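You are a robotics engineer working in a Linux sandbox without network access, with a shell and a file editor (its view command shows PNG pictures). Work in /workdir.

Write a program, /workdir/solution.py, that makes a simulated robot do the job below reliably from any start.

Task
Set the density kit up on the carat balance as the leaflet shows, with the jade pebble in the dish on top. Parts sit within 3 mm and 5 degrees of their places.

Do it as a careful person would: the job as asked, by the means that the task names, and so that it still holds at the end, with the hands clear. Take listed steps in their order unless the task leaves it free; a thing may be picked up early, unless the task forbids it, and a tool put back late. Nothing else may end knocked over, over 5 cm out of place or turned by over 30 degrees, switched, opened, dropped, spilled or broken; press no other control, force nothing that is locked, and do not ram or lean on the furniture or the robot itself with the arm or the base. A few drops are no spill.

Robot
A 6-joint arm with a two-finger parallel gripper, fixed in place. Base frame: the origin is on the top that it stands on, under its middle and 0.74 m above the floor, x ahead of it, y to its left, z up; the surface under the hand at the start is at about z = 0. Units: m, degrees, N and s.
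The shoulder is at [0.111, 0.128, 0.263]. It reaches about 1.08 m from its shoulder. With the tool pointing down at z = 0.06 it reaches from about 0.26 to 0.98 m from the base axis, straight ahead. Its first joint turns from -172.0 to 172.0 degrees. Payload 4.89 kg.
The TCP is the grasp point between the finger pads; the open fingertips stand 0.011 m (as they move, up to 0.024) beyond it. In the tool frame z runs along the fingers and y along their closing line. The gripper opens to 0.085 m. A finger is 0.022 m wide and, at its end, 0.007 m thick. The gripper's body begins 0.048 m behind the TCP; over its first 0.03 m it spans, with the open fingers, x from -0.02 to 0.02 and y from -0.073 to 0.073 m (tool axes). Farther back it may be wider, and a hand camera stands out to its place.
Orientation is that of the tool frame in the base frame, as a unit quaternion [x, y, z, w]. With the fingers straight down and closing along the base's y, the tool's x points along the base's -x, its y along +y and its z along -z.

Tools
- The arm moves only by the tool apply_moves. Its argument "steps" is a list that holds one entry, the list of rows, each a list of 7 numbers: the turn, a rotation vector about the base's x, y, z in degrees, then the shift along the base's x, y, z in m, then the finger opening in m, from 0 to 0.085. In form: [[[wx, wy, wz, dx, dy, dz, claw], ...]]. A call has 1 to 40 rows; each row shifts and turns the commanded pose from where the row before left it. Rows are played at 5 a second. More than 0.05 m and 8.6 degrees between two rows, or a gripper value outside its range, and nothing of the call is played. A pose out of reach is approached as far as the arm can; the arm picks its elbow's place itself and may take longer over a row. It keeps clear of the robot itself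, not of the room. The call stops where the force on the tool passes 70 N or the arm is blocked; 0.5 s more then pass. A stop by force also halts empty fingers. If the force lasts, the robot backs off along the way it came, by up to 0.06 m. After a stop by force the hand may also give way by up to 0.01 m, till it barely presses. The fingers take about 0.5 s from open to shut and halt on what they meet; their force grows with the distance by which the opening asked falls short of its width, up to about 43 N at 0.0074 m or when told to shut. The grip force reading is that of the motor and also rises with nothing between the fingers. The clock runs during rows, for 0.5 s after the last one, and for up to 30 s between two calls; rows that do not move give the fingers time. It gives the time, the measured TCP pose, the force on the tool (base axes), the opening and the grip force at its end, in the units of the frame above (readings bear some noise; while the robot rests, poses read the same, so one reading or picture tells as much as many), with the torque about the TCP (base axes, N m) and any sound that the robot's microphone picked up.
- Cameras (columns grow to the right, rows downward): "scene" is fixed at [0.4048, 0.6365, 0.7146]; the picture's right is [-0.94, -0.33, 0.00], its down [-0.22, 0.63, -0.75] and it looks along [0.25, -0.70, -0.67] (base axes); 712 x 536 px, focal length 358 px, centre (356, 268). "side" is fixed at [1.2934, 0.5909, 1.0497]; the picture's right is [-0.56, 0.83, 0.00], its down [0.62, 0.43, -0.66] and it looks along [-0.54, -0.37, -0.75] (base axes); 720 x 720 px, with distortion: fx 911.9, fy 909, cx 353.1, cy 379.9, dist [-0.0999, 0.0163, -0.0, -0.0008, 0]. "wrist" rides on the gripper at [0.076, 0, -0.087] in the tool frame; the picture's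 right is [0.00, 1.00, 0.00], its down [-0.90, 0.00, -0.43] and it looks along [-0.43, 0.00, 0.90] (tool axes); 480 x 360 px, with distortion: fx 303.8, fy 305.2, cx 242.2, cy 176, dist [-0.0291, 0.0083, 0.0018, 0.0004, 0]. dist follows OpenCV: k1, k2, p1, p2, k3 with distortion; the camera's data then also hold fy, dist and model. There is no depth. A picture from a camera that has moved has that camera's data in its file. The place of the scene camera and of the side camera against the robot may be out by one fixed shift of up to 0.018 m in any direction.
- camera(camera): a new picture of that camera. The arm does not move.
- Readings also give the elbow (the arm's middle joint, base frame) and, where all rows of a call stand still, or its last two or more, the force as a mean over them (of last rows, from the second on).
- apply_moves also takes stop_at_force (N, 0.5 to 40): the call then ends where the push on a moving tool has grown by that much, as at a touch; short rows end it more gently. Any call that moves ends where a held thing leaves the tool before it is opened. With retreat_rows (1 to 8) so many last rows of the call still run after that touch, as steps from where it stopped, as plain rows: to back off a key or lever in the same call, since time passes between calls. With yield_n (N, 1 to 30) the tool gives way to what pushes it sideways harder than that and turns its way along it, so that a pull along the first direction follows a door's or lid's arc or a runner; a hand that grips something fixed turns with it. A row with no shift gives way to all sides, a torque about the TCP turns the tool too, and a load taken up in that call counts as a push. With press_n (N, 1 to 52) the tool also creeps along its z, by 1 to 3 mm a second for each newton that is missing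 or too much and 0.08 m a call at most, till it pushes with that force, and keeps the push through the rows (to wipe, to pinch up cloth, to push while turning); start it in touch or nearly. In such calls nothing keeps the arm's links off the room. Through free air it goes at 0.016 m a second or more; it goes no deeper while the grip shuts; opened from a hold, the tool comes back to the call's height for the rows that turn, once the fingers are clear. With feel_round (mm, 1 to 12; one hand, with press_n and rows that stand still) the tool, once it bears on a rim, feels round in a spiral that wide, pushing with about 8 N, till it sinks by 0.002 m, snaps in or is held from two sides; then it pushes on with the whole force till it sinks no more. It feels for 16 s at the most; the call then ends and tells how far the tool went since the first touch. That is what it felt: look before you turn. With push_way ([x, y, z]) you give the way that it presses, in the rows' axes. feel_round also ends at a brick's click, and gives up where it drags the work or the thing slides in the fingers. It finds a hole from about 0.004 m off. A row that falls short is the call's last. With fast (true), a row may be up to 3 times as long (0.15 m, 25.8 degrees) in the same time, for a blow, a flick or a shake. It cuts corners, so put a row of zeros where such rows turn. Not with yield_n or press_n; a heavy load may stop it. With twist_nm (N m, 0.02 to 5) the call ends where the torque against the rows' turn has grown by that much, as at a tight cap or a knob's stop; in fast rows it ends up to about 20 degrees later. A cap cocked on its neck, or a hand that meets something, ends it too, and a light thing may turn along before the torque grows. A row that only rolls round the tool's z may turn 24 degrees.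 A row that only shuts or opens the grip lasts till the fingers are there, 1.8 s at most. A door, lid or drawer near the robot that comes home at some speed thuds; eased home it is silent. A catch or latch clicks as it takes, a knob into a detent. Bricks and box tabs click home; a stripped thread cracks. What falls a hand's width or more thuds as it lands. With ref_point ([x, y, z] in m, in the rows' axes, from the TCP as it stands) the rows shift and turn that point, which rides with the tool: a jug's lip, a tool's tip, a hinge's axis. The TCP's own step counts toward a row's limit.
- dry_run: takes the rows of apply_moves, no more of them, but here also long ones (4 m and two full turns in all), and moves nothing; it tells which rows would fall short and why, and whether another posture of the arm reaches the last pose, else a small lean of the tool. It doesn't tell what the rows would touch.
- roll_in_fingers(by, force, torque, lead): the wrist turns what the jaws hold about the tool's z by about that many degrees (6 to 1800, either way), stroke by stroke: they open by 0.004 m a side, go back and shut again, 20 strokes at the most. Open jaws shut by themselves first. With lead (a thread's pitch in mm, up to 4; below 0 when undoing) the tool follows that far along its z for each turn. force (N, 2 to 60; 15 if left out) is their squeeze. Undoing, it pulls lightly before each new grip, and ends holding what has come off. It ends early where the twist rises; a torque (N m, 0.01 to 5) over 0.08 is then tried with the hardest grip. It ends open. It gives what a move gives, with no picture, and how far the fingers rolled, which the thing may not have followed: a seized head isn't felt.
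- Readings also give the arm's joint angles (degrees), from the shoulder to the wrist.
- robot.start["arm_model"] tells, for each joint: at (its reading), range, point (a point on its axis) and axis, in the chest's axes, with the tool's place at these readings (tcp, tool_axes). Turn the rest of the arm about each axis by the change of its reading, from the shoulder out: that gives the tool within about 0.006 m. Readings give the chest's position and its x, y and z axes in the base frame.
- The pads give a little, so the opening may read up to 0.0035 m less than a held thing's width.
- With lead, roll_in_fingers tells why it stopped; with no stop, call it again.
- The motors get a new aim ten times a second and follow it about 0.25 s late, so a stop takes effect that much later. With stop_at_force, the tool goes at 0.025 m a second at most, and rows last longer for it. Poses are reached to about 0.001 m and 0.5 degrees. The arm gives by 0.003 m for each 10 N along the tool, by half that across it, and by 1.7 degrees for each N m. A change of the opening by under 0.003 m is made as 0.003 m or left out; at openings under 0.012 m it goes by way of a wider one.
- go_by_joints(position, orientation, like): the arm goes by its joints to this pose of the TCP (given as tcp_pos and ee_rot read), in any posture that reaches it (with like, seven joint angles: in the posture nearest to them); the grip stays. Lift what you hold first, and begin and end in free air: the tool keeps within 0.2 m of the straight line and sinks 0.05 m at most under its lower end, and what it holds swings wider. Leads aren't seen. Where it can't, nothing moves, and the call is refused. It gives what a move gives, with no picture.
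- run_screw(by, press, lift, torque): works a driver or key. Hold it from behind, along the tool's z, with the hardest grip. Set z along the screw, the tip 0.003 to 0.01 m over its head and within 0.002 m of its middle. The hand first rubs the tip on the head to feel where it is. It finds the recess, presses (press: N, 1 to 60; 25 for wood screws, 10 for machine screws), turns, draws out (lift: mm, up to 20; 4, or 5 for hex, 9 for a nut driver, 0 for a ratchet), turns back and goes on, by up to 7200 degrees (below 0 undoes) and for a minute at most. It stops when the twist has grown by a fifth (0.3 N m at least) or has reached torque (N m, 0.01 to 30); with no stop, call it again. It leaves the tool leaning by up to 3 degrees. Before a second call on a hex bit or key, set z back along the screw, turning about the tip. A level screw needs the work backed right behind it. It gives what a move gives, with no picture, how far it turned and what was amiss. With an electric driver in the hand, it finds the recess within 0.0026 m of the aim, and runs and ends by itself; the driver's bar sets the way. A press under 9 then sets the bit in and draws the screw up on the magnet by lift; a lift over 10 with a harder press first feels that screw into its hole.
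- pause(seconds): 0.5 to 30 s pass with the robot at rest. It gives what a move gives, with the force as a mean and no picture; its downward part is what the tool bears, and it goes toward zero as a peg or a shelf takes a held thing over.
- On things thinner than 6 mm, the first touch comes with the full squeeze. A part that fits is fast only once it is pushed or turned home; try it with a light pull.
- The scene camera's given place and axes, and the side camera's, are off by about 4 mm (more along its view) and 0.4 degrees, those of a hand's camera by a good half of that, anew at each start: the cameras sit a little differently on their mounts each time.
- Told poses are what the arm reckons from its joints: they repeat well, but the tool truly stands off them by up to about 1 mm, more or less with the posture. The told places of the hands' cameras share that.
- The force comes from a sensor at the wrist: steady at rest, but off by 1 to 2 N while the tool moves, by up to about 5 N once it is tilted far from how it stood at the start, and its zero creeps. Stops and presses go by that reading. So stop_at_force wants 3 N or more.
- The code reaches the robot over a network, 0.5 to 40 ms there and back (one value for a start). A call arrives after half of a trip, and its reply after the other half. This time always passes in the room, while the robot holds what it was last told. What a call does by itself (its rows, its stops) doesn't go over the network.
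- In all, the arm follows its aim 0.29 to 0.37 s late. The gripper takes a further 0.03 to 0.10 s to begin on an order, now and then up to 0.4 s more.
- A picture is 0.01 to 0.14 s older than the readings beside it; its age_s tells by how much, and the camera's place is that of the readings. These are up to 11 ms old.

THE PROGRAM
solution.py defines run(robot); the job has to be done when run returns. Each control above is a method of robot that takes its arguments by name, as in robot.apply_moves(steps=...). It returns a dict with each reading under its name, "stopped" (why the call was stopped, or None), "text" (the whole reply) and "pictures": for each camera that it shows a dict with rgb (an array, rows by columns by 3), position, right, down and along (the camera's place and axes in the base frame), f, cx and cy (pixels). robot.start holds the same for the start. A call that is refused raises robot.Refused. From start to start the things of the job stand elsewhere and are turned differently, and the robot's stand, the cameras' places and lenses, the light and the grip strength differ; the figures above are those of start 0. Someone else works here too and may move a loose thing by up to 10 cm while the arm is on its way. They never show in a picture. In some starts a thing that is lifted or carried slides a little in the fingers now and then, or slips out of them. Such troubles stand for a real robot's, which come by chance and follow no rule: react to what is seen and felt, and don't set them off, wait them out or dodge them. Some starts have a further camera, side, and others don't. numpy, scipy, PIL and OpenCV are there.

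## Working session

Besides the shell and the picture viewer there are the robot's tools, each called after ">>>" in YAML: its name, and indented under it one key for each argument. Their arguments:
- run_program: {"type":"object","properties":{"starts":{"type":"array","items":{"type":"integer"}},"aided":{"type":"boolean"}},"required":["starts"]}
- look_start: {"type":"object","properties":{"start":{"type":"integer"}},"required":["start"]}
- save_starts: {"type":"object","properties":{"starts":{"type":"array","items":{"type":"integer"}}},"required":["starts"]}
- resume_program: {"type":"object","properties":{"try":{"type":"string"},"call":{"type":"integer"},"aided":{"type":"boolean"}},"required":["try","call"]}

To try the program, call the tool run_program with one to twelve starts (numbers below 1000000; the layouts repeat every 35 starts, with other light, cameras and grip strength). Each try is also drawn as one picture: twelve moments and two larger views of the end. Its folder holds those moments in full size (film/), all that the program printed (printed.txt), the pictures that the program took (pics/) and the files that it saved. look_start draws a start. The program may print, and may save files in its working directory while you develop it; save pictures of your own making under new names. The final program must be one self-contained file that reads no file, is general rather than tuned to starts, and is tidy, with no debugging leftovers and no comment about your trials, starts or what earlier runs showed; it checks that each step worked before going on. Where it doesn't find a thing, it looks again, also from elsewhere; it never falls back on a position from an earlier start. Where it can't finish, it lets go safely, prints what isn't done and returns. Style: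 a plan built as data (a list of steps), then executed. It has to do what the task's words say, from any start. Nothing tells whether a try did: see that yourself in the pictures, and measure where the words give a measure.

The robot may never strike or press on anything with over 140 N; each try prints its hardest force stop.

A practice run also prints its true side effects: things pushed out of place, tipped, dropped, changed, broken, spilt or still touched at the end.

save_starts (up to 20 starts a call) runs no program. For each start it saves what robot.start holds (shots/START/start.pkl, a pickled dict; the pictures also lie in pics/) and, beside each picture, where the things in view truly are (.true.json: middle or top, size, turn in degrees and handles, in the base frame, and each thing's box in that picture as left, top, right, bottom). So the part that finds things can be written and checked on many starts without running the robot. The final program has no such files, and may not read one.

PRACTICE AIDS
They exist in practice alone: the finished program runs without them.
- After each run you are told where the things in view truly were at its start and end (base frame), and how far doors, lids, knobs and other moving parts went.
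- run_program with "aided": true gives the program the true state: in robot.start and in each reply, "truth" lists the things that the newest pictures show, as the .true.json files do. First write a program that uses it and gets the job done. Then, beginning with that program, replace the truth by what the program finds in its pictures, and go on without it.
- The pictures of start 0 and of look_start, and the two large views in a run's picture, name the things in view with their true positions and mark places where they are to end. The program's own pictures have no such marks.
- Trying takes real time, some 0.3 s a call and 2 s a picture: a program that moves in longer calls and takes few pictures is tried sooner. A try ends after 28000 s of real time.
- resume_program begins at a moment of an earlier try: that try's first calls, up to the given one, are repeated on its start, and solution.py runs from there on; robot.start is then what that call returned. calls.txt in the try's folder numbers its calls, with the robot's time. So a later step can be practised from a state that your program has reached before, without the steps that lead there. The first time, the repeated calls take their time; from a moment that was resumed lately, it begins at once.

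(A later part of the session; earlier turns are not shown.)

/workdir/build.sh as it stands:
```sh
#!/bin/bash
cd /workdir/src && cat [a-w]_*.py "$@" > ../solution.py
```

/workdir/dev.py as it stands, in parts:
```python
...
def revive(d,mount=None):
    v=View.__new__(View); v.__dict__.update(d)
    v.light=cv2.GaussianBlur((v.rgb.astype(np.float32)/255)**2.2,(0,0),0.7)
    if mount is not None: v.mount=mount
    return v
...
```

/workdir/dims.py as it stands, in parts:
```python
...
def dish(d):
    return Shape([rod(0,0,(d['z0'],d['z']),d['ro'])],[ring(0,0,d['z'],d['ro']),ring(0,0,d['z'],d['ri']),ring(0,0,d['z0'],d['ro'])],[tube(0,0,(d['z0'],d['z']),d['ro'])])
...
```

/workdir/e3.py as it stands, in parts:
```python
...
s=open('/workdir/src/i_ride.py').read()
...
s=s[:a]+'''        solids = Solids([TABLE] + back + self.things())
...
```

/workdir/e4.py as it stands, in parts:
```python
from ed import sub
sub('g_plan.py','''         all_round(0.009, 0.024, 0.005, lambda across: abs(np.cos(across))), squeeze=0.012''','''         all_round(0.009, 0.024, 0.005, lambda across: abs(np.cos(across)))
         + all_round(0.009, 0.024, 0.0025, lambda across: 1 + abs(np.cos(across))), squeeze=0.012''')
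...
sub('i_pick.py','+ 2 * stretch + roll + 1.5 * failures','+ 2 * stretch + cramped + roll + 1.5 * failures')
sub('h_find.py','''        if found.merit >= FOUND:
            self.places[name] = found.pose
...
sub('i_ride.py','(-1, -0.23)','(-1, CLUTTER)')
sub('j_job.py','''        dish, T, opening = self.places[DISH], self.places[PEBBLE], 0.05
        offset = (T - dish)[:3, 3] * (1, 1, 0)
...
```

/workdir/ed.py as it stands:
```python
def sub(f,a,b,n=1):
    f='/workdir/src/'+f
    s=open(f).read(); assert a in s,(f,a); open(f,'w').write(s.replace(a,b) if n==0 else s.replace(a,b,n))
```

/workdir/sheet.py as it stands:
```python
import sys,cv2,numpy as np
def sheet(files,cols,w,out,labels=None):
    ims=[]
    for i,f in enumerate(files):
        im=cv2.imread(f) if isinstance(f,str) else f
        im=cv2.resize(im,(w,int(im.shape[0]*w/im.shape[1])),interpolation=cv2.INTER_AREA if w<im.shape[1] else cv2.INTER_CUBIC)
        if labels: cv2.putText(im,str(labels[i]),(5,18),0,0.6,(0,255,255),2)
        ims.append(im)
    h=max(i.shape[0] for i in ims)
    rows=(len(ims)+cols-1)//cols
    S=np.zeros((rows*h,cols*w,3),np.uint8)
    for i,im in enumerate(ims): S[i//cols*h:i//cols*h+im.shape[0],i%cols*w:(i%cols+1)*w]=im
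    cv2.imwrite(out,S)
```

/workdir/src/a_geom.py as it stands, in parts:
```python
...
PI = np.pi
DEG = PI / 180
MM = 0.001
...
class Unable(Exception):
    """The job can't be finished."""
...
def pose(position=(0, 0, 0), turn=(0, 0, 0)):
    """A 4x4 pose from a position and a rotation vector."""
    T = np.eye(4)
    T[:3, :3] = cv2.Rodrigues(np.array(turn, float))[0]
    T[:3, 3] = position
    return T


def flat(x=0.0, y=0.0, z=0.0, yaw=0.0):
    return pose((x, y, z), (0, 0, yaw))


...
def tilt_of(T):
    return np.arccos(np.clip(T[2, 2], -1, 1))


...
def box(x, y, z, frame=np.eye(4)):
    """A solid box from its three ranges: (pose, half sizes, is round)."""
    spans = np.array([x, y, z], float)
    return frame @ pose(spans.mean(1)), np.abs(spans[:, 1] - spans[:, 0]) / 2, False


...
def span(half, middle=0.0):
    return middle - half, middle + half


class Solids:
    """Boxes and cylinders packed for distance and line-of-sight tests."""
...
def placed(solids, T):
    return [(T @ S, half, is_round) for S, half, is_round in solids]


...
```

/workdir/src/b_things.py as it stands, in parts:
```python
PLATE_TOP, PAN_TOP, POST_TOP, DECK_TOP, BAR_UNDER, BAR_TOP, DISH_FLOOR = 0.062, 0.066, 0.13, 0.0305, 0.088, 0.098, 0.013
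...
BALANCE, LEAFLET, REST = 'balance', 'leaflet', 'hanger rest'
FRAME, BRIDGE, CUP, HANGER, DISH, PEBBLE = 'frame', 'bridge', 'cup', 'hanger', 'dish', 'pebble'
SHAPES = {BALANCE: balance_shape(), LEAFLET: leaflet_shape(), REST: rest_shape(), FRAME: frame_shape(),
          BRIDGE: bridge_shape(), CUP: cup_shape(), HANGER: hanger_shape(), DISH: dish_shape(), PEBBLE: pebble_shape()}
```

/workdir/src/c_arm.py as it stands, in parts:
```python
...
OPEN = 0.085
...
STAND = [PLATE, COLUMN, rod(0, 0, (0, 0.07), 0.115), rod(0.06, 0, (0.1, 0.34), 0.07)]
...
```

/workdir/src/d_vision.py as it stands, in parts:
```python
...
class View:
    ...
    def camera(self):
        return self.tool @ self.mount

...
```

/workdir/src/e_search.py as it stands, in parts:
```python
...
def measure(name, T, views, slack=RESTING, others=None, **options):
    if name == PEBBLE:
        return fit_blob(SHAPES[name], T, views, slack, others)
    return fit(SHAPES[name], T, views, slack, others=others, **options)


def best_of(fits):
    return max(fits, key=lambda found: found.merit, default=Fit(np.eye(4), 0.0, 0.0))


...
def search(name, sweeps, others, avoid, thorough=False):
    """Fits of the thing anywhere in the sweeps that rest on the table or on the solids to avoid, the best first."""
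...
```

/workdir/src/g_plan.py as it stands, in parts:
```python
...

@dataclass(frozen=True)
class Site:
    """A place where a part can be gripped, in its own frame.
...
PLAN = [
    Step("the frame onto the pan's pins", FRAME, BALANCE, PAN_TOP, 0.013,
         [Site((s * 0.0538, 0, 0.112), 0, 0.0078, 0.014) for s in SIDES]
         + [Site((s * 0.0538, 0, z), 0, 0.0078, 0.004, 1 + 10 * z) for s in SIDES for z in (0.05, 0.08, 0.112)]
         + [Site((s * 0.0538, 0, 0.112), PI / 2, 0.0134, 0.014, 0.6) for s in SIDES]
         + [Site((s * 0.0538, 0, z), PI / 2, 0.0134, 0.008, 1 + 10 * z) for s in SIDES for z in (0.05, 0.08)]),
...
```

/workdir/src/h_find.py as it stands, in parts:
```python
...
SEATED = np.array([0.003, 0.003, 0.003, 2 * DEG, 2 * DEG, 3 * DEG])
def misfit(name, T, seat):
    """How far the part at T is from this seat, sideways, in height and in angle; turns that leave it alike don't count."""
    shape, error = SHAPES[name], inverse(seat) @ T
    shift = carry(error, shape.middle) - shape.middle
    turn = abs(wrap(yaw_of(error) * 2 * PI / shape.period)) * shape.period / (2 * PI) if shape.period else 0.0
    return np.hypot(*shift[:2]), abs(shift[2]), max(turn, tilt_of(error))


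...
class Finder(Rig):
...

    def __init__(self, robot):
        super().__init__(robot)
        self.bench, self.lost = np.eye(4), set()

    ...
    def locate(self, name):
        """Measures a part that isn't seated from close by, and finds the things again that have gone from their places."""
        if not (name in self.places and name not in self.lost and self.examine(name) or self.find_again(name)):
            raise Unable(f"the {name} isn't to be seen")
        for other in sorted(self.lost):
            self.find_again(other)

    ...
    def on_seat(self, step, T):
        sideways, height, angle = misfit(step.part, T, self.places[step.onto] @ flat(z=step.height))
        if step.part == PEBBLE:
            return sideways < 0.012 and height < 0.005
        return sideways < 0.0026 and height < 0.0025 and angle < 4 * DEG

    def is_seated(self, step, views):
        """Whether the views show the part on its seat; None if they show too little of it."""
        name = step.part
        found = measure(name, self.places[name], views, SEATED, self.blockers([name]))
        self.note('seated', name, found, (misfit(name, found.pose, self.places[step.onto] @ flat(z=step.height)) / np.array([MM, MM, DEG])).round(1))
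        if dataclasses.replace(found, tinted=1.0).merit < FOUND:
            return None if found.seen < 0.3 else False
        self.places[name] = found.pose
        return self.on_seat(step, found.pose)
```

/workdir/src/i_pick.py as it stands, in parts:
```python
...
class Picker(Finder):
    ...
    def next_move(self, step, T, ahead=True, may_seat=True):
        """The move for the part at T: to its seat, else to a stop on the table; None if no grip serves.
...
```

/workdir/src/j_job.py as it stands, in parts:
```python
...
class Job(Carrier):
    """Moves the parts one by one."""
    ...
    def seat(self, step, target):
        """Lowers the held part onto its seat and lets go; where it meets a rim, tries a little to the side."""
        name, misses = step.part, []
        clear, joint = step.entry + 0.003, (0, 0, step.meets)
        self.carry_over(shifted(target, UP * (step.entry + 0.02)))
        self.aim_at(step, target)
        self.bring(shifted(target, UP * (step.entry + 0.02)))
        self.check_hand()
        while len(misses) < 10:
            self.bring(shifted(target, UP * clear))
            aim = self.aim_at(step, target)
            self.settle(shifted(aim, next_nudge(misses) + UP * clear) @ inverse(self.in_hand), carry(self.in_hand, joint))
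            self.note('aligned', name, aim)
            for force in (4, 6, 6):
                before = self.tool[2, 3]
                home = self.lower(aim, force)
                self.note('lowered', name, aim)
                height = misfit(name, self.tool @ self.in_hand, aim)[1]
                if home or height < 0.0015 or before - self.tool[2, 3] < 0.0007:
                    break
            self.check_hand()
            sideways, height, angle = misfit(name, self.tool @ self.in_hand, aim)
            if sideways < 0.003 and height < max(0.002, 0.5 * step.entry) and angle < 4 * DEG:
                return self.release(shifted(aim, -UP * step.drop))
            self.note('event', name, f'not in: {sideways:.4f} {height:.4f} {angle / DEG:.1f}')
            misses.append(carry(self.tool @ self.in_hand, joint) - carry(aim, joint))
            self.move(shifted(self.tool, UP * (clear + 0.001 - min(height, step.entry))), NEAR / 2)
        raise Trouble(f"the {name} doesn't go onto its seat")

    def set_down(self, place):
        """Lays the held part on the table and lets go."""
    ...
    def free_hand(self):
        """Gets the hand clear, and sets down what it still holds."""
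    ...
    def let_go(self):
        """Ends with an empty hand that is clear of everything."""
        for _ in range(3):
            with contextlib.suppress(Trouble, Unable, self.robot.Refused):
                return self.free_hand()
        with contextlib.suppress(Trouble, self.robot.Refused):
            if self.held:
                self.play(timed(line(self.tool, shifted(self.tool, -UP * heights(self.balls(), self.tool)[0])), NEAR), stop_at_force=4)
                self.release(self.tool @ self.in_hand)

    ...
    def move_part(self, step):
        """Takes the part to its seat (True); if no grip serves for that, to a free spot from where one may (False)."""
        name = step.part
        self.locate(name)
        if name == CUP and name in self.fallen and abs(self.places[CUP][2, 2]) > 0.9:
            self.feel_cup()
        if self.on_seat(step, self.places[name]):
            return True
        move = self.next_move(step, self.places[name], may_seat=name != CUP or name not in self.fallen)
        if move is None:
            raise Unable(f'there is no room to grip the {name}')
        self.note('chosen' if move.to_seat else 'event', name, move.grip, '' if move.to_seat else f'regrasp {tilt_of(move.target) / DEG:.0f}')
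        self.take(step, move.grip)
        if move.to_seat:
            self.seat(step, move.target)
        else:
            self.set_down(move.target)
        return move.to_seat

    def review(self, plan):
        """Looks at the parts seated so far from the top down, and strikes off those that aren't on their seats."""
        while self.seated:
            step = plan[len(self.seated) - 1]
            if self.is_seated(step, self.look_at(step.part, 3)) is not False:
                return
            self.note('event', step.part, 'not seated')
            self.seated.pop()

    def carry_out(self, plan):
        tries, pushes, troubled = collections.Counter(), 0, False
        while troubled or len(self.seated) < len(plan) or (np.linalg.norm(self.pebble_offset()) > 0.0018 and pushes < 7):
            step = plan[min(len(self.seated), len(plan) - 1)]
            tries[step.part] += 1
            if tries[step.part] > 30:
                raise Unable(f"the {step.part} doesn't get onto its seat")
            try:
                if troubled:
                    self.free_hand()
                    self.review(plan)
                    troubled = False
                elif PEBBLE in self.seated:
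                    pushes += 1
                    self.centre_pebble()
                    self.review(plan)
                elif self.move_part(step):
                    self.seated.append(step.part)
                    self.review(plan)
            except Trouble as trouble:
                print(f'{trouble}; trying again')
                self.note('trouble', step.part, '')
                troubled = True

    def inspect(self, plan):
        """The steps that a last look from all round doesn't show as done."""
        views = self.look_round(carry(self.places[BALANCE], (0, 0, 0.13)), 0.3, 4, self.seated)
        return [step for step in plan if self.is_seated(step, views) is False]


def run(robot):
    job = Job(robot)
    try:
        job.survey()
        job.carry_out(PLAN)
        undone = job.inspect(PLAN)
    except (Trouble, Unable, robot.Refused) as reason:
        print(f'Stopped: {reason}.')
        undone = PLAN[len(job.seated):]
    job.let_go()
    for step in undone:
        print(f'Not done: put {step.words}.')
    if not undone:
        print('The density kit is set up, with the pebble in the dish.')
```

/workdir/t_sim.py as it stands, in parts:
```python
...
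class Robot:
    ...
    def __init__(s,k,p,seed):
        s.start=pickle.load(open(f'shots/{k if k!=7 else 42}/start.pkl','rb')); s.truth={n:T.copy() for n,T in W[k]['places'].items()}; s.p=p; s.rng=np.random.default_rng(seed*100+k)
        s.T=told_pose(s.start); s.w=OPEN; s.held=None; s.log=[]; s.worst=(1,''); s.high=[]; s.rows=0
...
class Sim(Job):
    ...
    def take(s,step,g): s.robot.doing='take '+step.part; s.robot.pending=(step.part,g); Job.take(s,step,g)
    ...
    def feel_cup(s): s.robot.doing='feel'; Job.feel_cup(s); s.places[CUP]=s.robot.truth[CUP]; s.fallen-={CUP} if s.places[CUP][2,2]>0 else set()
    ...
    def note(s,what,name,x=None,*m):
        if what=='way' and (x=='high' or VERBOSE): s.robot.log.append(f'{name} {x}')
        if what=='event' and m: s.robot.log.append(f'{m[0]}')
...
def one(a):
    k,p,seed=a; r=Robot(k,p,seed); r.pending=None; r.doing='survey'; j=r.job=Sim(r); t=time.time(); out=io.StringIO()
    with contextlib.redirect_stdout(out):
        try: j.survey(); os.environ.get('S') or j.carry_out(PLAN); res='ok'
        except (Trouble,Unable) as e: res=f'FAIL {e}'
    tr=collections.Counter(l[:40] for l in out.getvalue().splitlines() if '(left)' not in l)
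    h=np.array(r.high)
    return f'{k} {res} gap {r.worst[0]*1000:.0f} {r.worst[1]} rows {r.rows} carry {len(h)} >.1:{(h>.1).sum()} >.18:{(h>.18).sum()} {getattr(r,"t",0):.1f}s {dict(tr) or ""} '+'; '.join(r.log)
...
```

View /workdir/runs/031_start211/film.png

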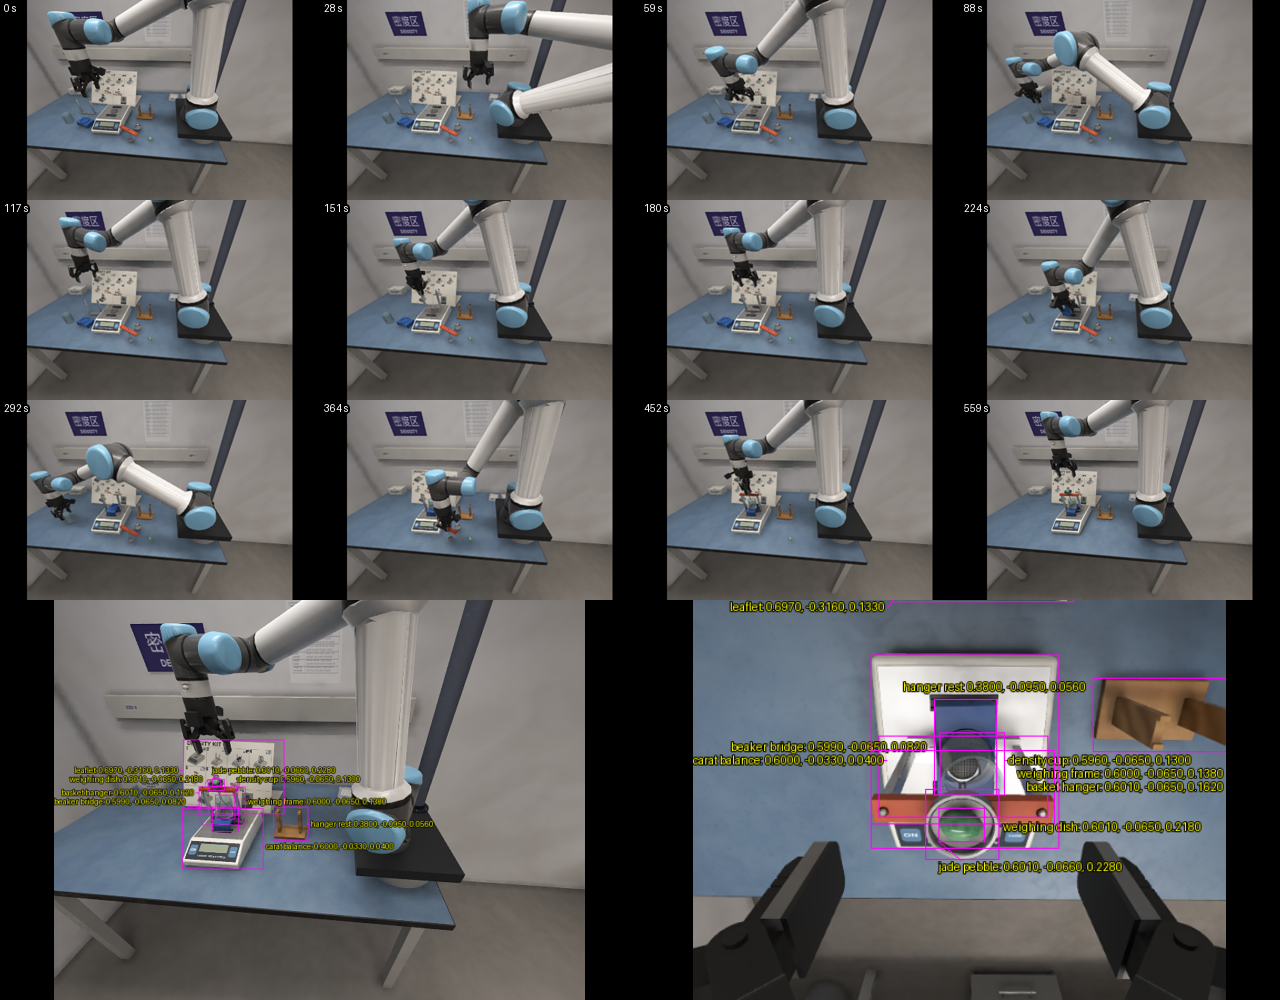

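```bash
cd /workdir && cat > t_seat.py <<'E'
import glob,re,collections,numpy as np
D=collections.defaultdict(list); L=collections.defaultdict(list)
for f in sorted(glob.glob('runs/0[23]*/notes.txt')):
    lines=open(f).read().splitlines()
    for i,l in enumerate(lines):
        m=re.search(r'seated (\w+) s([\d.]+) n([\d.]+) .* t([\d.]+) \[\s*([\d.]+)\s+([\d.]+)\s+([\d.]+)\s*\]',l)
        if m: D[m[1]].append((*map(float,m.groups()[1:]),f[5:-10]))
        m=re.search(r'lowered (\w+) d\[(.*?)\] r\[(.*?)\] F\[(.*?)\] (.*)',l)
        if m and i+1<len(lines):
            h=re.search(r'in hand \w+ s([\d.]+) .* d\[(.*?)\] r\[(.*?)\]',lines[i+1])
            prev=[re.search(r'in hand \w+ s([\d.]+) .* d\[(.*?)\] r\[(.*?)\]',x) for x in lines[:i]]; prev=[p for p in prev if p]
            if h and prev: L[m[1]].append((float(m[2].split()[2]),float(m[4].split(',')[2]),float(h[2].split()[2])-float(prev[-1][2].split()[2]),float(h[3].split()[1])-float(prev[-1][3].split()[1]),m[5][:6],f[5:-10]))
for k,v in D.items():
    a=np.array([x[:6] for x in v]); print(k,len(v),'median',np.median(a,0),'p95',np.percentile(a,95,0).round(1))
    for x in v:
        if x[3]>1.8 or x[4]>1.6 or x[5]>2 or x[0]<.5: print('   ',x)
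for k,v in L.items():
    a=np.array([x[:4] for x in v]); print(k,len(v),np.median(a,0).round(1),np.percentile(np.abs(a),90,0).round(1))
    for x in v:
        if x[0]>1.3 or x[1]>2.5 or abs(x[2])>.8: print('   ',[round(y,1) if isinstance(y,float) else y for y in x])
E
python t_seat.py
```

```text
pebble 153 median [1.  1.5 0.  2.  1.1 0.5] p95 [1.  2.  0.  6.3 1.7 1. ]
    (1.0, 1.5, 0.0, 7.6, 1.0, 0.7, '021_start40')
    (1.0, 2.0, 0.0, 7.8, 1.0, 0.3, '021_start40')
    (1.0, 2.0, 0.0, 1.8, 1.7, 0.2, '021_start52')
    (1.0, 1.5, 0.0, 3.7, 2.0, 0.4, '021_start54')
    (1.0, 2.0, 0.0, 4.3, 1.8, 0.3, '021_start54')
    (1.0, 1.5, 0.0, 3.5, 1.2, 0.7, '021_start59')
    (1.0, 2.0, 0.0, 3.6, 1.7, 0.3, '021_start59')
    (1.0, 1.5, 0.0, 7.6, 1.0, 0.8, '021_start62')
    (1.0, 2.0, 0.0, 7.3, 1.3, 0.3, '021_start62')
    (1.0, 2.0, 0.0, 1.9, 1.3, 0.4, '021_start63')
    (1.0, 1.5, 0.0, 4.5, 0.3, 0.2, '024_start115')
    (1.0, 1.5, 0.0, 2.2, 0.6, 0.2, '024_start115')
    (1.0, 1.5, 0.0, 3.5, 0.4, 0.5, '024_start120')
    (1.0, 1.5, 0.0, 5.3, 0.5, 0.4, '027_start12')
    (1.0, 1.5, 0.0, 3.3, 0.2, 0.6, '027_start16')
    (1.0, 1.5, 0.0, 2.0, 0.3, 0.6, '027_start16')
    (1.0, 2.0, 0.0, 1.5, 1.7, 0.3, '027_start18')
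    (1.0, 1.5, 0.0, 3.8, 0.3, 0.7, '027_start20')
    (1.0, 1.5, 0.0, 3.0, 1.1, 0.7, '027_start20')
    (1.0, 1.5, 0.0, 6.8, 1.3, 0.5, '027_start21')
    (1.0, 1.5, 0.0, 3.6, 1.7, 0.6, '027_start23')
    (1.0, 1.5, 0.0, 2.3, 0.4, 0.6, '027_start23')
    (1.0, 1.5, 0.0, 3.3, 0.0, 0.5, '027_start3')
    (1.0, 1.5, 0.0, 2.0, 0.0, 0.4, '027_start4')
    (1.0, 1.5, 0.0, 3.6, 1.2, 0.9, '027_start6')
    (1.0, 1.5, 0.0, 2.3, 1.4, 0.9, '027_start6')
    (1.0, 2.0, 0.0, 1.2, 1.8, 0.2, '027_start6')
    (1.0, 1.5, 0.0, 5.4, 0.2, 0.2, '027_start8')
    (1.0, 1.5, 0.0, 3.2, 1.1, 0.2, '027_start8')
    (1.0, 2.0, 0.0, 0.9, 1.7, 0.7, '027_start8')
    (1.0, 1.5, 0.0, 8.2, 0.8, 0.3, '028_start19')
    (1.0, 1.5, 0.0, 1.9, 1.3, 0.3, '028_start19')
    (1.0, 2.0, 0.0, 2.5, 1.1, 0.4, '028_start19')
    (1.0, 1.5, 0.0, 3.8, 0.5, 0.6, '028_start26')
    (1.0, 1.5, 0.0, 3.0, 0.9, 0.6, '028_start26')
    (1.0, 1.5, 0.0, 2.7, 0.9, 0.6, '028_start26')
    (1.0, 1.5, 0.0, 2.6, 1.1, 0.6, '028_start26')
    (1.0, 1.5, 0.0, 2.5, 0.7, 0.6, '028_start26')
    (1.0, 1.5, 0.0, 2.4, 0.6, 0.6, '028_start26')
    (1.0, 1.5, 0.0, 4.5, 1.4, 1.0, '028_start29')
    (1.0, 1.5, 0.0, 2.9, 0.3, 1.0, '028_start29')
    (1.0, 1.5, 0.0, 3.1, 0.3, 1.0, '028_start29')
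    (1.0, 1.5, 0.0, 2.9, 0.1, 1.0, '028_start29')
    (1.0, 1.5, 0.0, 2.9, 0.2, 1.0, '028_start29')
    (1.0, 1.5, 0.0, 3.1, 0.3, 1.0, '028_start29')
    (1.0, 2.0, 0.0, 3.1, 1.3, 0.4, '028_start29')
    (1.0, 2.0, 0.0, 0.9, 1.9, 0.5, '028_start32')
    (1.0, 1.5, 0.0, 2.5, 0.8, 0.5, '028_start33')
    (1.0, 1.5, 0.0, 3.1, 0.9, 0.5, '028_start33')
    (1.0, 1.5, 0.0, 2.1, 0.8, 0.5, '028_start33')
    (1.0, 2.0, 0.0, 2.1, 1.2, 0.1, '028_start33')
    (1.0, 1.5, 0.0, 2.8, 1.2, 0.3, '028_start34')
    (1.0, 1.5, 0.0, 2.9, 1.3, 0.3, '028_start34')
    (1.0, 1.5, 0.0, 4.2, 1.6, 0.4, '028_start42')
    (1.0, 2.0, 0.0, 2.1, 1.1, 0.5, '028_start42')
    (1.0, 1.5, 0.0, 5.2, 0.9, 0.8, '028_start9')
    (1.0, 1.5, 0.0, 3.9, 0.5, 0.8, '028_start9')
    (1.0, 1.5, 0.0, 3.1, 0.4, 0.8, '028_start9')
    (1.0, 1.5, 0.0, 2.1, 0.9, 0.8, '028_start9')
    (1.0, 1.5, 0.0, 5.5, 1.0, 0.2, '030_start12')
    (1.0, 1.5, 0.0, 3.0, 1.3, 0.2, '030_start12')
    (1.0, 1.5, 0.0, 3.4, 1.4, 0.2, '030_start12')
    (1.0, 2.0, 0.0, 1.9, 1.4, 0.5, '030_start12')
    (1.0, 1.5, 0.0, 7.4, 1.0, 0.7, '030_start19')
    (1.0, 1.5, 0.0, 2.6, 0.6, 0.7, '030_start19')
    (1.0, 2.0, 0.0, 2.4, 1.5, 0.4, '030_start19')
    (1.0, 1.5, 0.0, 3.3, 0.9, 1.0, '030_start22')
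    (1.0, 1.5, 0.0, 4.0, 1.2, 0.7, '030_start26')
    (1.0, 2.0, 0.0, 1.2, 1.7, 0.3, '030_start26')
    (1.0, 1.5, 0.0, 2.4, 0.9, 0.7, '030_start29')
    (1.0, 1.5, 0.0, 2.3, 1.2, 0.8, '030_start34')
    (1.0, 1.5, 0.0, 6.0, 1.2, 0.6, '031_start210')
    (1.0, 1.5, 0.0, 3.4, 1.0, 0.6, '031_start210')
    (1.0, 1.5, 0.0, 3.4, 2.8, 0.6, '031_start210')
    (1.0, 1.5, 0.0, 3.6, 1.6, 0.6, '031_start210')
    (1.0, 2.0, 0.0, 2.5, 1.8, 0.1, '031_start211')
    (1.0, 1.5, 0.0, 3.0, 0.7, 0.5, '031_start212')
    (1.0, 1.5, 0.0, 6.0, 0.2, 0.3, '031_start213')
    (1.0, 1.5, 0.0, 4.3, 0.4, 0.7, '031_start214')
    (1.0, 1.5, 0.0, 7.4, 0.7, 0.3, '031_start215')
    (1.0, 2.0, 0.0, 1.6, 1.8, 0.2, '031_start215')
    (1.0, 1.5, 0.0, 2.4, 1.3, 0.6, '031_start216')
    (1.0, 1.5, 0.0, 3.2, 1.5, 0.1, '031_start218')
    (1.0, 1.5, 0.0, 2.4, 1.0, 1.2, '031_start219')
    (1.0, 1.5, 0.0, 3.5, 1.6, 0.9, '031_start220')
    (1.0, 1.5, 0.0, 4.5, 1.0, 0.1, '031_start221')
    (1.0, 1.5, 0.0, 0.1, 1.9, 0.1, '031_start221')
    (1.0, 1.5, 0.0, 3.9, 1.6, 0.3, '031_start235')
frame 126 median [0.77 2.   0.2  0.5  0.4  0.2 ] p95 [0.8 2.1 0.3 0.7 0.9 0.5]
bridge 122 median [0.66 1.9  0.8  0.5  0.4  0.8 ] p95 [0.7 2.  1.4 1.  1.  1.5]
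    (0.66, 1.7, 2.7, 0.1, 0.5, 2.6, '021_start65')
    (0.0, 0.0, 0.0, 0.4, 0.0, 0.2, '028_start25')
    (0.75, 1.7, 0.6, 0.6, 1.7, 0.6, '030_start29')
    (0.63, 2.0, 3.7, 1.1, 2.6, 3.7, '031_start211')
    (0.68, 2.0, 5.1, 0.9, 3.6, 5.1, '031_start211')
    (0.64, 1.8, 1.0, 1.1, 1.7, 1.0, '031_start215')
cup 105 median [0.71 3.3  0.3  0.7  0.5  0.9 ] p95 [0.8 3.4 1.3 1.6 1.  1.5]
    (0.62, 3.4, 0.4, 1.4, 0.0, 2.4, '021_start62')
    (0.75, 2.9, 1.1, 1.6, 0.8, 3.3, '021_start65')
    (0.0, 0.0, 0.6, 1.0, 0.3, 0.6, '024_start115')
    (0.66, 3.0, 0.2, 0.3, 1.7, 0.7, '027_start12')
    (0.68, 2.6, 1.6, 0.1, 0.8, 2.1, '030_start19')
hanger 111 median [0.78 2.1  0.1  0.5  0.3  0.2 ] p95 [0.8 2.6 0.3 0.7 1.  0.4]
dish 99 median [0.8 1.8 0.4 0.5 0.2 0.5] p95 [0.9 2.4 0.9 1.2 0.6 0.9]
frame 56 [-0.1  0.   0.   0. ] [0.7 2.1 0.  0.1]
    [0.3, 2.6, 0.0, 0.0, 'stoppe', '027_start21']
    [1.6, 1.9, 0.0, 0.0, 'None', '028_start12']
    [2.1, 3.0, 0.0, 0.0, 'None', '028_start31']
    [0.3, 2.8, -0.0, -0.1, 'stoppe', '030_start31']
bridge 74 [0.7 0.  0.  0. ] [5.  2.1 0.3 0.3]
    [5.5, 0.2, 0.1, 0.0, 'stoppe', '021_start52']
    [0.5, 3.4, -0.2, -0.2, 'None', '021_start54']
    [4.7, 0.8, 0.0, 0.0, 'stoppe', '021_start63']
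    [4.4, 0.8, 0.0, 0.0, 'stoppe', '027_start12']
    [4.2, -0.3, 0.0, 0.1, 'stoppe', '027_start12']
    [5.1, 0.0, 0.0, 0.1, 'stoppe', '027_start12']
    [5.1, 0.7, 0.0, 0.0, 'stoppe', '027_start12']
    [5.2, 0.5, 0.0, -0.1, 'stoppe', '027_start12']
    [3.7, -0.2, 0.0, 0.0, 'stoppe', '027_start12']
    [5.0, 0.8, 0.0, 0.0, 'stoppe', '027_start12']
    [3.9, 0.7, 0.0, 0.0, 'stoppe', '027_start12']
    [1.5, 0.6, 0.0, 0.1, 'None', '027_start12']
    [5.4, 0.1, 0.0, 0.0, 'stoppe', '027_start12']
    [5.4, 1.1, 0.0, 0.0, 'stoppe', '027_start16']
    [4.9, -1.4, 0.0, 0.1, 'stoppe', '027_start16']
    [1.7, 1.8, -0.0, -0.2, 'None', '027_start18']
    [2.6, -0.9, -0.1, -0.2, 'stoppe', '027_start6']
    [2.0, 0.6, 0.1, 0.1, 'stoppe', '027_start8']
    [4.0, 1.1, 0.0, 0.0, 'stoppe', '028_start19']
    [4.4, -1.6, 0.0, 0.0, 'stoppe', '028_start26']
    [4.1, -1.3, 0.0, -0.1, 'stoppe', '028_start26']
    [5.4, 0.9, 0.0, 0.2, 'stoppe', '030_start31']
    [1.8, 0.9, -0.9, -1.5, 'None', '031_start210']
    [0.7, 3.7, -1.6, -1.9, 'None', '031_start211']
    [0.4, 3.1, 0.2, -0.1, 'stoppe', '031_start212']
    [0.4, 3.2, 0.1, -0.2, 'None', '031_start218']
cup 50 [0.3 0.1 0.  0. ] [0.8 1.3 0.  0.1]
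    [-0.5, 2.8, -0.0, 0.0, 'None', '027_start21']
    [1.5, -0.2, 0.0, -0.0, 'None', '028_start9']
    [0.0, 3.5, 0.0, 0.0, 'None', '031_start218']
    [-0.1, 2.6, 0.0, 0.0, 'None', '031_start235']
hanger 49 [-0.4  0.7  0.  -0.1] [0.6 2.9 0.  0.2]
    [0.2, 3.2, 0.0, -0.1, 'None', '021_start54']
    [0.0, 2.5, -0.0, -0.1, 'None', '021_start59']
    [-0.5, 2.8, 0.0, 0.1, 'None', '021_start63']
    [0.1, 2.6, 0.0, 0.0, 'None', '027_start12']
    [-0.1, 3.5, 0.0, 0.0, 'stoppe', '027_start16']
    [0.2, 2.7, -0.0, -0.2, 'None', '028_start19']
    [-0.3, 3.5, 0.0, 0.1, 'None', '030_start22']
    [-0.1, 3.0, 0.0, -0.2, 'None', '030_start26']
    [-0.1, 3.0, 0.0, 0.0, 'None', '031_start214']
dish 48 [-0.2 -0.   0.   0. ] [1.3 1.4 0.  0.1]
    [1.9, -0.1, 0.0, 0.0, 'None', '021_start54']
    [1.5, -0.2, 0.0, 0.0, 'None', '027_start12']
    [-0.3, 2.6, 0.0, -0.1, 'None', '027_start16']
    [1.4, -0.0, 0.0, 0.0, 'None', '030_start22']
    [1.4, 0.1, 0.0, 0.0, 'None', '030_start31']
    [0.2, 3.9, 0.0, 0.0, 'None', '031_start214']
```

```bash
cd /workdir && python - <<'E'
from ed import sub
sub('g_plan.py','''@dataclass
class Grip:''','''def level_of(step):
    """The height of the step's seat above the table."""
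    return step.height + sum(level_of(below) for below in PLAN if below.part == step.onto)


@dataclass
class Grip:''')
E
cat > t_seat2.py <<'E'
from dev import *
import re
D=collections.defaultdict(list)
for f in sorted(glob.glob('runs/0[23]*/log.pkl')):
    if f[5:8]<'021': continue
    try: d=pickle.load(open(f,'rb'))
    except Exception as e: continue
    B=None
    for e in d['log']:
        if e[0]=='view': B=e[3].get(BALANCE)
        elif ' seated ' in e[1] and B is not None:
            n=e[1].split()[2]; st=[s for s in PLAN if s.part==n][0]
            m=misfit(n,e[2],B@flat(z=level_of(st))); D[n].append((m[0]/MM,m[1]/MM,m[2]/DEG,f[5:-8]))
for k,v in D.items():
    a=np.array([x[:3] for x in v]); print(k,len(v),np.median(a,0).round(1),np.percentile(a,95,0).round(1),a.max(0).round(1))
    if k!=PEBBLE:
        for x in v:
            if x[0]>1.9 or x[1]>1.7 or x[2]>1.7: print('   ',np.round(x[:3],1),x[3])
E
python t_seat2.py
```

```text
frame 126 [0.5 0.4 0.2] [0.7 0.9 0.5] [1.  1.5 0.9]
bridge 122 [0.5 0.4 0.8] [1.  1.  1.5] [1.2 3.6 5.1]
    [0.8 0.9 1.8] 021_start54
    [1.  0.8 2. ] 021_start62
    [0.1 0.5 2.6] 021_start65
    [1.1 2.6 3.7] 031_start211
    [0.9 3.6 5.1] 031_start211
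    [1.2 0.3 1.8] 031_start216
cup 105 [0.7 0.6 0.3] [1.4 1.2 1.3] [4.7 2.7 4.8]
    [1.3 1.9 1.4] 021_start40
    [0.5 2.  0.2] 027_start12
    [4.7 2.7 4.8] 031_start211
    [4.1 2.6 4.4] 031_start211
hanger 111 [0.7 0.4 0.2] [1.  0.8 0.6] [1.3 1.4 0.9]
dish 99 [0.8 0.2 0.4] [1.3 0.6 0.9] [1.4 1.  1.2]
pebble 152 [2.2 1.2 0.1] [6.3 2.1 0.2] [9.  2.6 0.2]
```

```bash
cd /workdir && python - <<'E'
from ed import sub
sub('h_find.py','''        sideways, height, angle = misfit(step.part, T, self.places[step.onto] @ flat(z=step.height))
        if step.part == PEBBLE:
            return sideways < 0.012 and height < 0.005
        return sideways < 0.0026 and height < 0.0025 and angle < 4 * DEG
''','''        """Whether the part at T is in its place over the pan's middle; for the pebble, whether it lies in the dish."""
        limits = (0.012, 0.005, PI) if step.part == PEBBLE else (0.0024, 0.0024, 2.5 * DEG)
        return all(np.less(misfit(step.part, T, self.places[BALANCE] @ flat(z=level_of(step))), limits))
''')
sub('h_find.py',"(misfit(name, found.pose, self.places[step.onto] @ flat(z=step.height)) / np","(misfit(name, found.pose, self.places[BALANCE] @ flat(z=level_of(step))) / np")
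sub('j_job.py',"height < max(0.002, 0.5 * step.entry)","height < max(0.002, 0.3 * step.entry)")
sub('j_job.py','''        """Takes the part to its seat (True); if no grip serves for that, to a free spot from where one may (False)."""
        name = step.part
        self.locate(name)
        if name == CUP and name in self.fallen and abs(self.places[CUP][2, 2]) > 0.9:
            self.feel_cup()
        if self.on_seat(step, self.places[name]):
            return True
        move = self.next_move(step, self.places[name], may_seat=name != CUP or name not in self.fallen)
        if move is None:
            raise Unable(f'there is no room to grip the {name}')
        self.note('chosen' if move.to_seat else 'event', name, move.grip, '' if move.to_seat else f'regrasp {tilt_of(move.target) / DEG:.0f}')
        self.take(step, move.grip)
        if move.to_seat:
            self.seat(step, move.target)
        else:
            self.set_down(move.target)
        return move.to_seat
''','''        """Takes the part to its seat; if no grip serves for that, to a free spot from where one may."""
        name = step.part
        self.locate(name)
        if name == CUP and name in self.fallen and abs(self.places[CUP][2, 2]) > 0.9:
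            self.feel_cup()
        if self.on_seat(step, self.places[name]):
            return self.seated.append(name)
        move = self.next_move(step, self.places[name], may_seat=name != CUP or name not in self.fallen)
        if move is None:
            raise Unable(f'there is no room to grip the {name}')
        self.note('chosen' if move.to_seat else 'event', name, move.grip, '' if move.to_seat else f'regrasp {tilt_of(move.target) / DEG:.0f}')
        self.take(step, move.grip)
        if not move.to_seat:
            return self.set_down(move.target)
        self.seat(step, move.target)
        self.seated.append(name)
        self.review()
''')
sub('j_job.py','''    def review(self, plan):''','''    def review(self):''')
sub('j_job.py','''            step = plan[len(self.seated) - 1]
''','''            step = self.plan[len(self.seated) - 1]
''')
sub('j_job.py','''    def carry_out(self, plan):
        tries, pushes, troubled = collections.Counter(), 0, False
''','''    def carry_out(self):
        plan, tries, pushes, troubled = self.plan, collections.Counter(), 0, False
''')
sub('j_job.py','''                    self.free_hand()
                    self.review(plan)''','''                    self.free_hand()
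                    self.review()''')
sub('j_job.py','''                    self.review(plan)
                elif self.move_part(step):
                    self.seated.append(step.part)
                    self.review(plan)
''','''                    self.review()
                else:
                    self.move_part(step)
''')
sub('j_job.py','''    def inspect(self, plan):''','''    def inspect(self):''')
sub('j_job.py','''for step in plan if self.is_seated''','''for step in self.plan if self.is_seated''')
sub('j_job.py','''    job = Job(robot)
''','''    job = Job(robot, PLAN)
''')
sub('j_job.py','''        job.carry_out(PLAN)
        undone = job.inspect(PLAN)''','''        job.carry_out()
        undone = job.inspect()''')
sub('j_job.py','''    def __init__(self, robot):
        super().__init__(robot)
        self.grasp,''','''    def __init__(self, robot, plan):
        super().__init__(robot)
        self.plan = plan
        self.grasp,''')
E
sed -i 's/Sim(r)/Sim(r,PLAN)/; s/j.carry_out(PLAN)/j.carry_out()/' t_sim.py; cat src/x_resume.py src/x_drop.py; grep -n "is False\|is not False\|is True\|is None" src/[a-w]*.py | cut -c1-140; sed -n 1,3p runs/031_start211/calls.txt; sed -n 108,126p runs/031_start211/calls.txt
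```

```text
def restore(robot, run, view):
    d = pickle.load(open(f'/workdir/runs/{run}/log.pkl', 'rb'))
    e = [e for e in d['log'] if e[0] == 'view'][view]
    s0 = pickle.load(open(f"/workdir/shots/{run.split('start')[1]}/start.pkl", 'rb'))
    now = robot.start
    class R:
        Refused = robot.Refused
        start = s0
        apply_moves = staticmethod(robot.apply_moves); camera = staticmethod(robot.camera)
    j = Job(R)
    j.tool, j.width = told_pose(now), now['gripper_width']
    j.mount[:] = e[2]; j.places = dict(e[3]); j.bench = j.places[BALANCE]; j.held = e[4]; j.in_hand = j.anchor = e[5]
    j.room.append(box(span(2), (-1, -0.41), (0, 2), j.bench))
    j.claw = min(j.width, OPEN)
    return j


# development only: lets each listed part go once in mid-carry, to practise the recovery
import random
DROPS = {FRAME: 1, BRIDGE: 1, CUP: 1, HANGER: 1, DISH: 1, PEBBLE: 1}
_follow = Rig.follow
def follow(self, path, speed, **options):
    if self.held and speed == CARRY and DROPS.get(self.held):
        DROPS[self.held] -= 1
        rows = timed(path, speed)
        k = random.randint(1, max(1, int(len(rows) * 0.9)))
        self.play(rows[:k], rest=0)
        claw, self.claw = self.claw, min(self.width + 0.014, OPEN)
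        self.play(rows[k:k + 2], rest=2)
        self.grip(claw)
        raise Trouble('dropped')
    return _follow(self, path, speed, **options)
Rig.follow = follow
src/b_shape.py:48:        self.blockers = solids if opaque is None else opaque
src/d_vision.py:21:        self.tool, self.mount = (camera_pose(picture), np.eye(4)) if tool is None else (tool, mount)
src/d_vision.py:118:    return index if others is None else index[~others.hide(view.eye, carry(T, points[index]), shrink=0)]
src/d_vision.py:213:    if shape.colour is None:
src/e_search.py:57:        if yaws is None:
src/e_search.py:84:        return list(itertools.islice((T for _, T in peaks if avoid is None or abs(overlap(shape, T, avoid)) < 0.02), coun
src/f_rig.py:130:            path = np.array(line(A, B) if height is None else self.arm.route(A, B, height, inner))
src/h_find.py:93:            if not missing or depth is None:
src/i_pick.py:107:            if move.grip.room_cost is None:
src/i_ride.py:105:            if cells is None:
src/i_ride.py:123:        self.note('way', name, 'high' if path is None else f'low {[round(heights(self.balls(), T)[0] * 1000) for T in path
src/i_ride.py:124:        if path is None:
src/j_job.py:288:        if move is None:
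src/j_job.py:302:            if self.is_seated(step, self.look_at(step.part, 3)) is not False:
src/j_job.py:333:        return [step for step in self.plan if self.is_seated(step, views) is False]
1 2.1 s apply_moves
2 7.4 s dry_run
3 9.9 s apply_moves
108 175.8 s apply_moves
109 177.9 s apply_moves
110 178.1 s dry_run
111 180.2 s apply_moves
112 180.2 s camera
113 180.2 s dry_run
114 184.9 s apply_moves
115 184.9 s camera
116 185.0 s dry_run
117 189.9 s apply_moves
118 189.9 s camera
119 190.1 s dry_run
120 192.9 s apply_moves
121 192.9 s camera
122 193.0 s dry_run
123 197.9 s apply_moves
124 197.9 s camera
125 199.9 s apply_moves
126 199.9 s dry_run
```

```bash
cd /workdir && cat > src/x_resume.py <<'E'


def restore(robot, run, view):
    d = pickle.load(open(f'/workdir/runs/{run}/log.pkl', 'rb'))
    e = [e for e in d['log'] if e[0] == 'view'][view]
    now = dict(robot.start); now['pictures'] = robot.camera(camera='wrist')['pictures']
    class R:
        Refused = robot.Refused
        start = {**d['start'], **{k: now[k] for k in ('tcp_pos', 'ee_rot', 'gripper_width', 'pictures')}}
        apply_moves = staticmethod(robot.apply_moves); camera = staticmethod(robot.camera); dry_run = staticmethod(robot.dry_run)
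    j = Job(R, PLAN)
    j.mount[:] = e[2]; j.places = dict(e[3]); j.bench = j.places[BALANCE]; j.held = e[4]; j.in_hand = j.anchor = e[5]
    j.room.append(box(span(2), (-1, -0.41), (0, 2), j.bench))
    j.claw = min(j.width, OPEN)
    return j
E
cat > src/x_go.py <<'E'


def _run(robot):
    j = restore(robot, '031_start211', 43)
    j.seated = [FRAME, BRIDGE]
    j.review(); j.carry_out(); print(j.inspect()); j.let_go()
E
./build.sh x_debug.py x_resume.py x_go.py; grep -n camera runs/031_start211/calls.txt | sed -n 44p
```

```text
151:151 259.6 s camera
```

>>> resume_program:
  try: "031_start211"
  call: 150

```text
start 211: the program ran to its end; ended at 749 s after 302 calls; force stops 0; side effects: none; picture: runs/032_start211/film.png
truly, at the start (base frame, m): weighing frame middle [0.841, -0.093, 0.072], turned 178.0 degrees; beaker bridge middle [0.782, 0.017, 0.018], turned 73.0 degrees; density cup middle [0.918, 0.003, 0.035], turned -14.0 degrees; basket hanger middle [0.423, 0.123, 0.053], turned -25.0 degrees; weighing dish middle [0.404, 0.031, 0.011], turned 42.0 degrees; jade pebble middle [0.309, 0.104, 0.008], turned 177.0 degrees; carat balance middle [0.6, -0.033, 0.04], turned 180.0 degrees; hanger rest middle [0.38, -0.095, 0.056], turned 180.0 degrees; leaflet middle [0.697, -0.316, 0.133], turned 177.0 degrees
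truly, at the end (base frame, m): weighing frame middle [0.6, -0.065, 0.138], turned -180.0 degrees; beaker bridge middle [0.6, -0.065, 0.08], turned 0.0 degrees; density cup middle [0.6, -0.065, 0.128], turned -31.0 degrees; basket hanger middle [0.6, -0.065, 0.162], turned 0.0 degrees; weighing dish middle [0.6, -0.065, 0.218], turned 39.0 degrees; jade pebble middle [0.6, -0.065, 0.23], turned 157.0 degrees; carat balance middle [0.6, -0.033, 0.04], turned -180.0 degrees; leaflet middle [0.697, -0.316, 0.133], turned 177.0 degrees; hanger rest middle [0.38, -0.095, 0.056], turned 180.0 degrees
[2|6] event bridge not seated
the cup can't be seen in the same place any more; trying again
[]
```

```bash
cd /workdir && head -24 runs/032_start211/notes.txt | cut -c1-150; grep -n "seated pebble" runs/032_start211/notes.txt
```

```text
[2|6] seated bridge s0.58 n2.0 c0.9 [599.8 -65.6  63.9] y0.5 t2.5 [1.1 2.5 2.5]
[2|6] event bridge not seated
[5|12] seated frame s0.71 n1.6 c1.0 [600.2 -65.   66.3] y-0.2 t0.1 [0.3 1.  0.2]
[9|20] locate bridge s0.63 n2.6 c0.9 d[1.3 0.1 0.6] r[ 0.1 -3.8  0.1]
[9|20] chosen bridge at [  0. -35.  35.] w0.0576 o0.084 lean 6 cost 0.3 
[10|23] hover bridge s0.69 n0.6 c0.8 d[ 0.6  0.2 -0. ] r[-0.3  0.2 -0.2]
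[11|25] hover bridge s0.76 n0.6 c0.7 d[ 0.3  0.  -0.3] r[-0.3  0.9 -0.3]
[11|29] gripped bridge w0.058 claw0.0496 f33.2 F[-1.3, -0.1, 0.8]
[12|31] in hand bridge s0.69 n0.4 c0.4 d[-0.4  0.1 -0.1] r[-0.   0.4 -0. ]
[12|31] in hand? bridge s0.69 n0.4 c0.4 d[-0.4  0.2 -0.1] r[-0.4  0.5 -0.3]
[12|31] way bridge low [102, 89, 92, 92]
[13|34] in hand bridge s0.70 n0.4 c0.4 d[-0.4  0.1 -0. ] r[-0.   0.4 -0.1]
[13|34] in hand? bridge s0.72 n0.4 c0.4 d[-0.6  0.2  0. ] r[-0.4  0.4 -0.4]
[13|34] target balance s0.81 n0.1 c1.0 d[ 0.2  0.5 -0. ] r[-0.  0.  0.]
[14|36] in hand bridge s0.68 n0.4 c0.5 d[-0.4  0.   0. ] r[-0.   0.6 -0. ]
[14|36] in hand? bridge s0.70 n0.4 c0.5 d[-0.6  0.2  0. ] r[-0.3  0.5 -0.4]
[15|38] in hand bridge s0.69 n0.4 c0.5 d[-0.4  0.1  0.1] r[-0.1  0.5 -0. ]
[15|38] in hand? bridge s0.70 n0.4 c0.4 d[-0.5  0.2  0. ] r[-0.4  0.5 -0.3]
[15|38] target balance s0.53 n0.2 c1.0 d[ 0.2 -0.1 -0. ] r[0. 0. 0.]
[15|40] aligned bridge d[-0.   0.5  9. ] r[-0.2 -0.3  0. ] F[-0.94, 0.48, -1.31] None
[15|41] lowered bridge d[0.5 0.3 0.2] r[-0.2 -0.3  0. ] F[-1.72, 0.21, 0.23] None
[16|42] in hand bridge s0.69 n0.4 c0.5 d[-0.9  0.1  0.3] r[-0.1  0.3 -0. ]
[16|42] in hand? bridge s0.70 n0.4 c0.5 d[-0.9  0.2  0.3] r[-0.4  0.3 -0.2]
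[19|52] seated bridge s0.62 n1.9 c0.9 [600.5 -65.6  62.3] y0.3 t1.0 [0.2 0.9 1. ]
95:[78|214] seated pebble s1.00 n1.5 c1.0 [593.4 -72.9 222.4] y142.2 t0.0 [10.3  3.4  0.1]
97:[82|230] seated pebble s1.00 n1.5 c1.0 [599.8 -66.9 222.1] y151.0 t0.0 [1.8 3.1 0.1]
103:[86|238] seated pebble s1.00 n2.0 c1.0 [600.6 -66.1 223. ] y142.6 t0.0 [1.1 4.  0.1]
```

```bash
cd /workdir && cat > t_seat3.py <<'E'
from dev import *
from multiprocessing import Pool
def one(f):
    d=pickle.load(open(f,'rb')); V=[]; out=[]
    for e in d['log']:
        if e[0]=='view': V.append(e)
        elif ' seated bridge' in e[1] and len(V)>=3 and CUP not in [] and (V[-1][3][CUP][2,3]<.02 if CUP in V[-1][3] else 1):
            vs=[revive(x[1],x[2]) for x in V[-3:]]; P=V[-1][3]; B=P[BALANCE]
            oth=Solids(STAND+[x for m,T in P.items() if m!=BRIDGE for x in placed(SHAPES[m].blockers,T)])
            T=P[BRIDGE]; I=B@flat(z=PLATE_TOP); r=[]
            S2=np.array([.003,.003,.003,6*DEG,6*DEG,3*DEG])
            for fit_ in (lambda:measure(BRIDGE,T,vs,SEATED,oth), lambda:measure(BRIDGE,T,vs,SEATED,oth,reaches=(10,6,4,3,2,1.5,1.5)),
                  lambda:measure(BRIDGE,T,vs,S2,oth,reaches=(10,6,4,3,3,2,2,1.5,1.5)),
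                  lambda:best_of(measure(BRIDGE,T@pose((0,0,abs(a)*.047+abs(b)*.029),(a,b,0)),vs,SEATED,oth) for a,b in [(0,0),(0,.07),(0,-.07),(.05,0),(-.05,0)])):
                x=fit_(); m=misfit(BRIDGE,x.pose,I); r+=[m[1]/MM,m[2]/DEG,x.support]
            out.append((r,f[5:-8]))
    return out
if __name__=='__main__':
    fs=[f for f in sorted(glob.glob('runs/0[23]*/log.pkl')) if f[5:8]>='021']
    with Pool(2) as P: R=sum(P.map(one,fs),[])
    a=np.array([r for r,n in R if '211' not in n]); print(len(a)); print(np.median(a,0).round(2)); print(np.percentile(a,90,0).round(2)); print(a.max(0).round(2))
    for r,n in R:
        if '211' in n or max(r[1::3])>2: print(np.round(r,2),n)
E
OMP_NUM_THREADS=1 python t_seat3.py
```

```text
multiprocessing.pool.RemoteTraceback: 
"""
Traceback (most recent call last):
  File "/workdir/t_seat3.py", line 10, in one
    T=P[BRIDGE]; I=B@flat(z=PLATE_TOP); r=[]
      ~^^^^^^^^
KeyError: 'bridge'
"""

The above exception was the direct cause of the following exception:

Traceback (most recent call last):
  File "/workdir/t_seat3.py", line 20, in <module>
    with Pool(2) as P: R=sum(P.map(one,fs),[])
                             ~~~~~^^^^^^^^
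KeyError: 'bridge'
```

```bash
cd /workdir && sed -i "s/and CUP not in \[\] and/and BRIDGE in V[-1][3] and/" t_seat3.py && OMP_NUM_THREADS=1 python t_seat3.py
```

```text
69
[0.28 0.82 0.66 0.28 0.81 0.66 0.28 0.89 0.66 0.28 0.82 0.66]
[0.68 1.21 0.69 0.7  1.21 0.69 0.68 1.23 0.69 0.71 1.21 0.69]
[0.88 1.32 0.71 0.87 1.29 0.71 0.87 1.37 0.71 0.88 1.32 0.71]
[2.55 3.67 0.63 2.62 4.23 0.64 2.64 5.5  0.66 2.62 6.   0.66] 031_start211
[2.51 2.5  0.58 2.7  4.64 0.62 2.72 5.71 0.63 2.72 5.64 0.63] 032_start211
[0.92 0.95 0.62 0.92 0.95 0.61 0.85 1.35 0.62 0.76 1.72 0.62] 032_start211
[0.54 0.5  0.62 0.54 0.5  0.62 0.54 0.61 0.63 0.54 0.5  0.62] 032_start211
```

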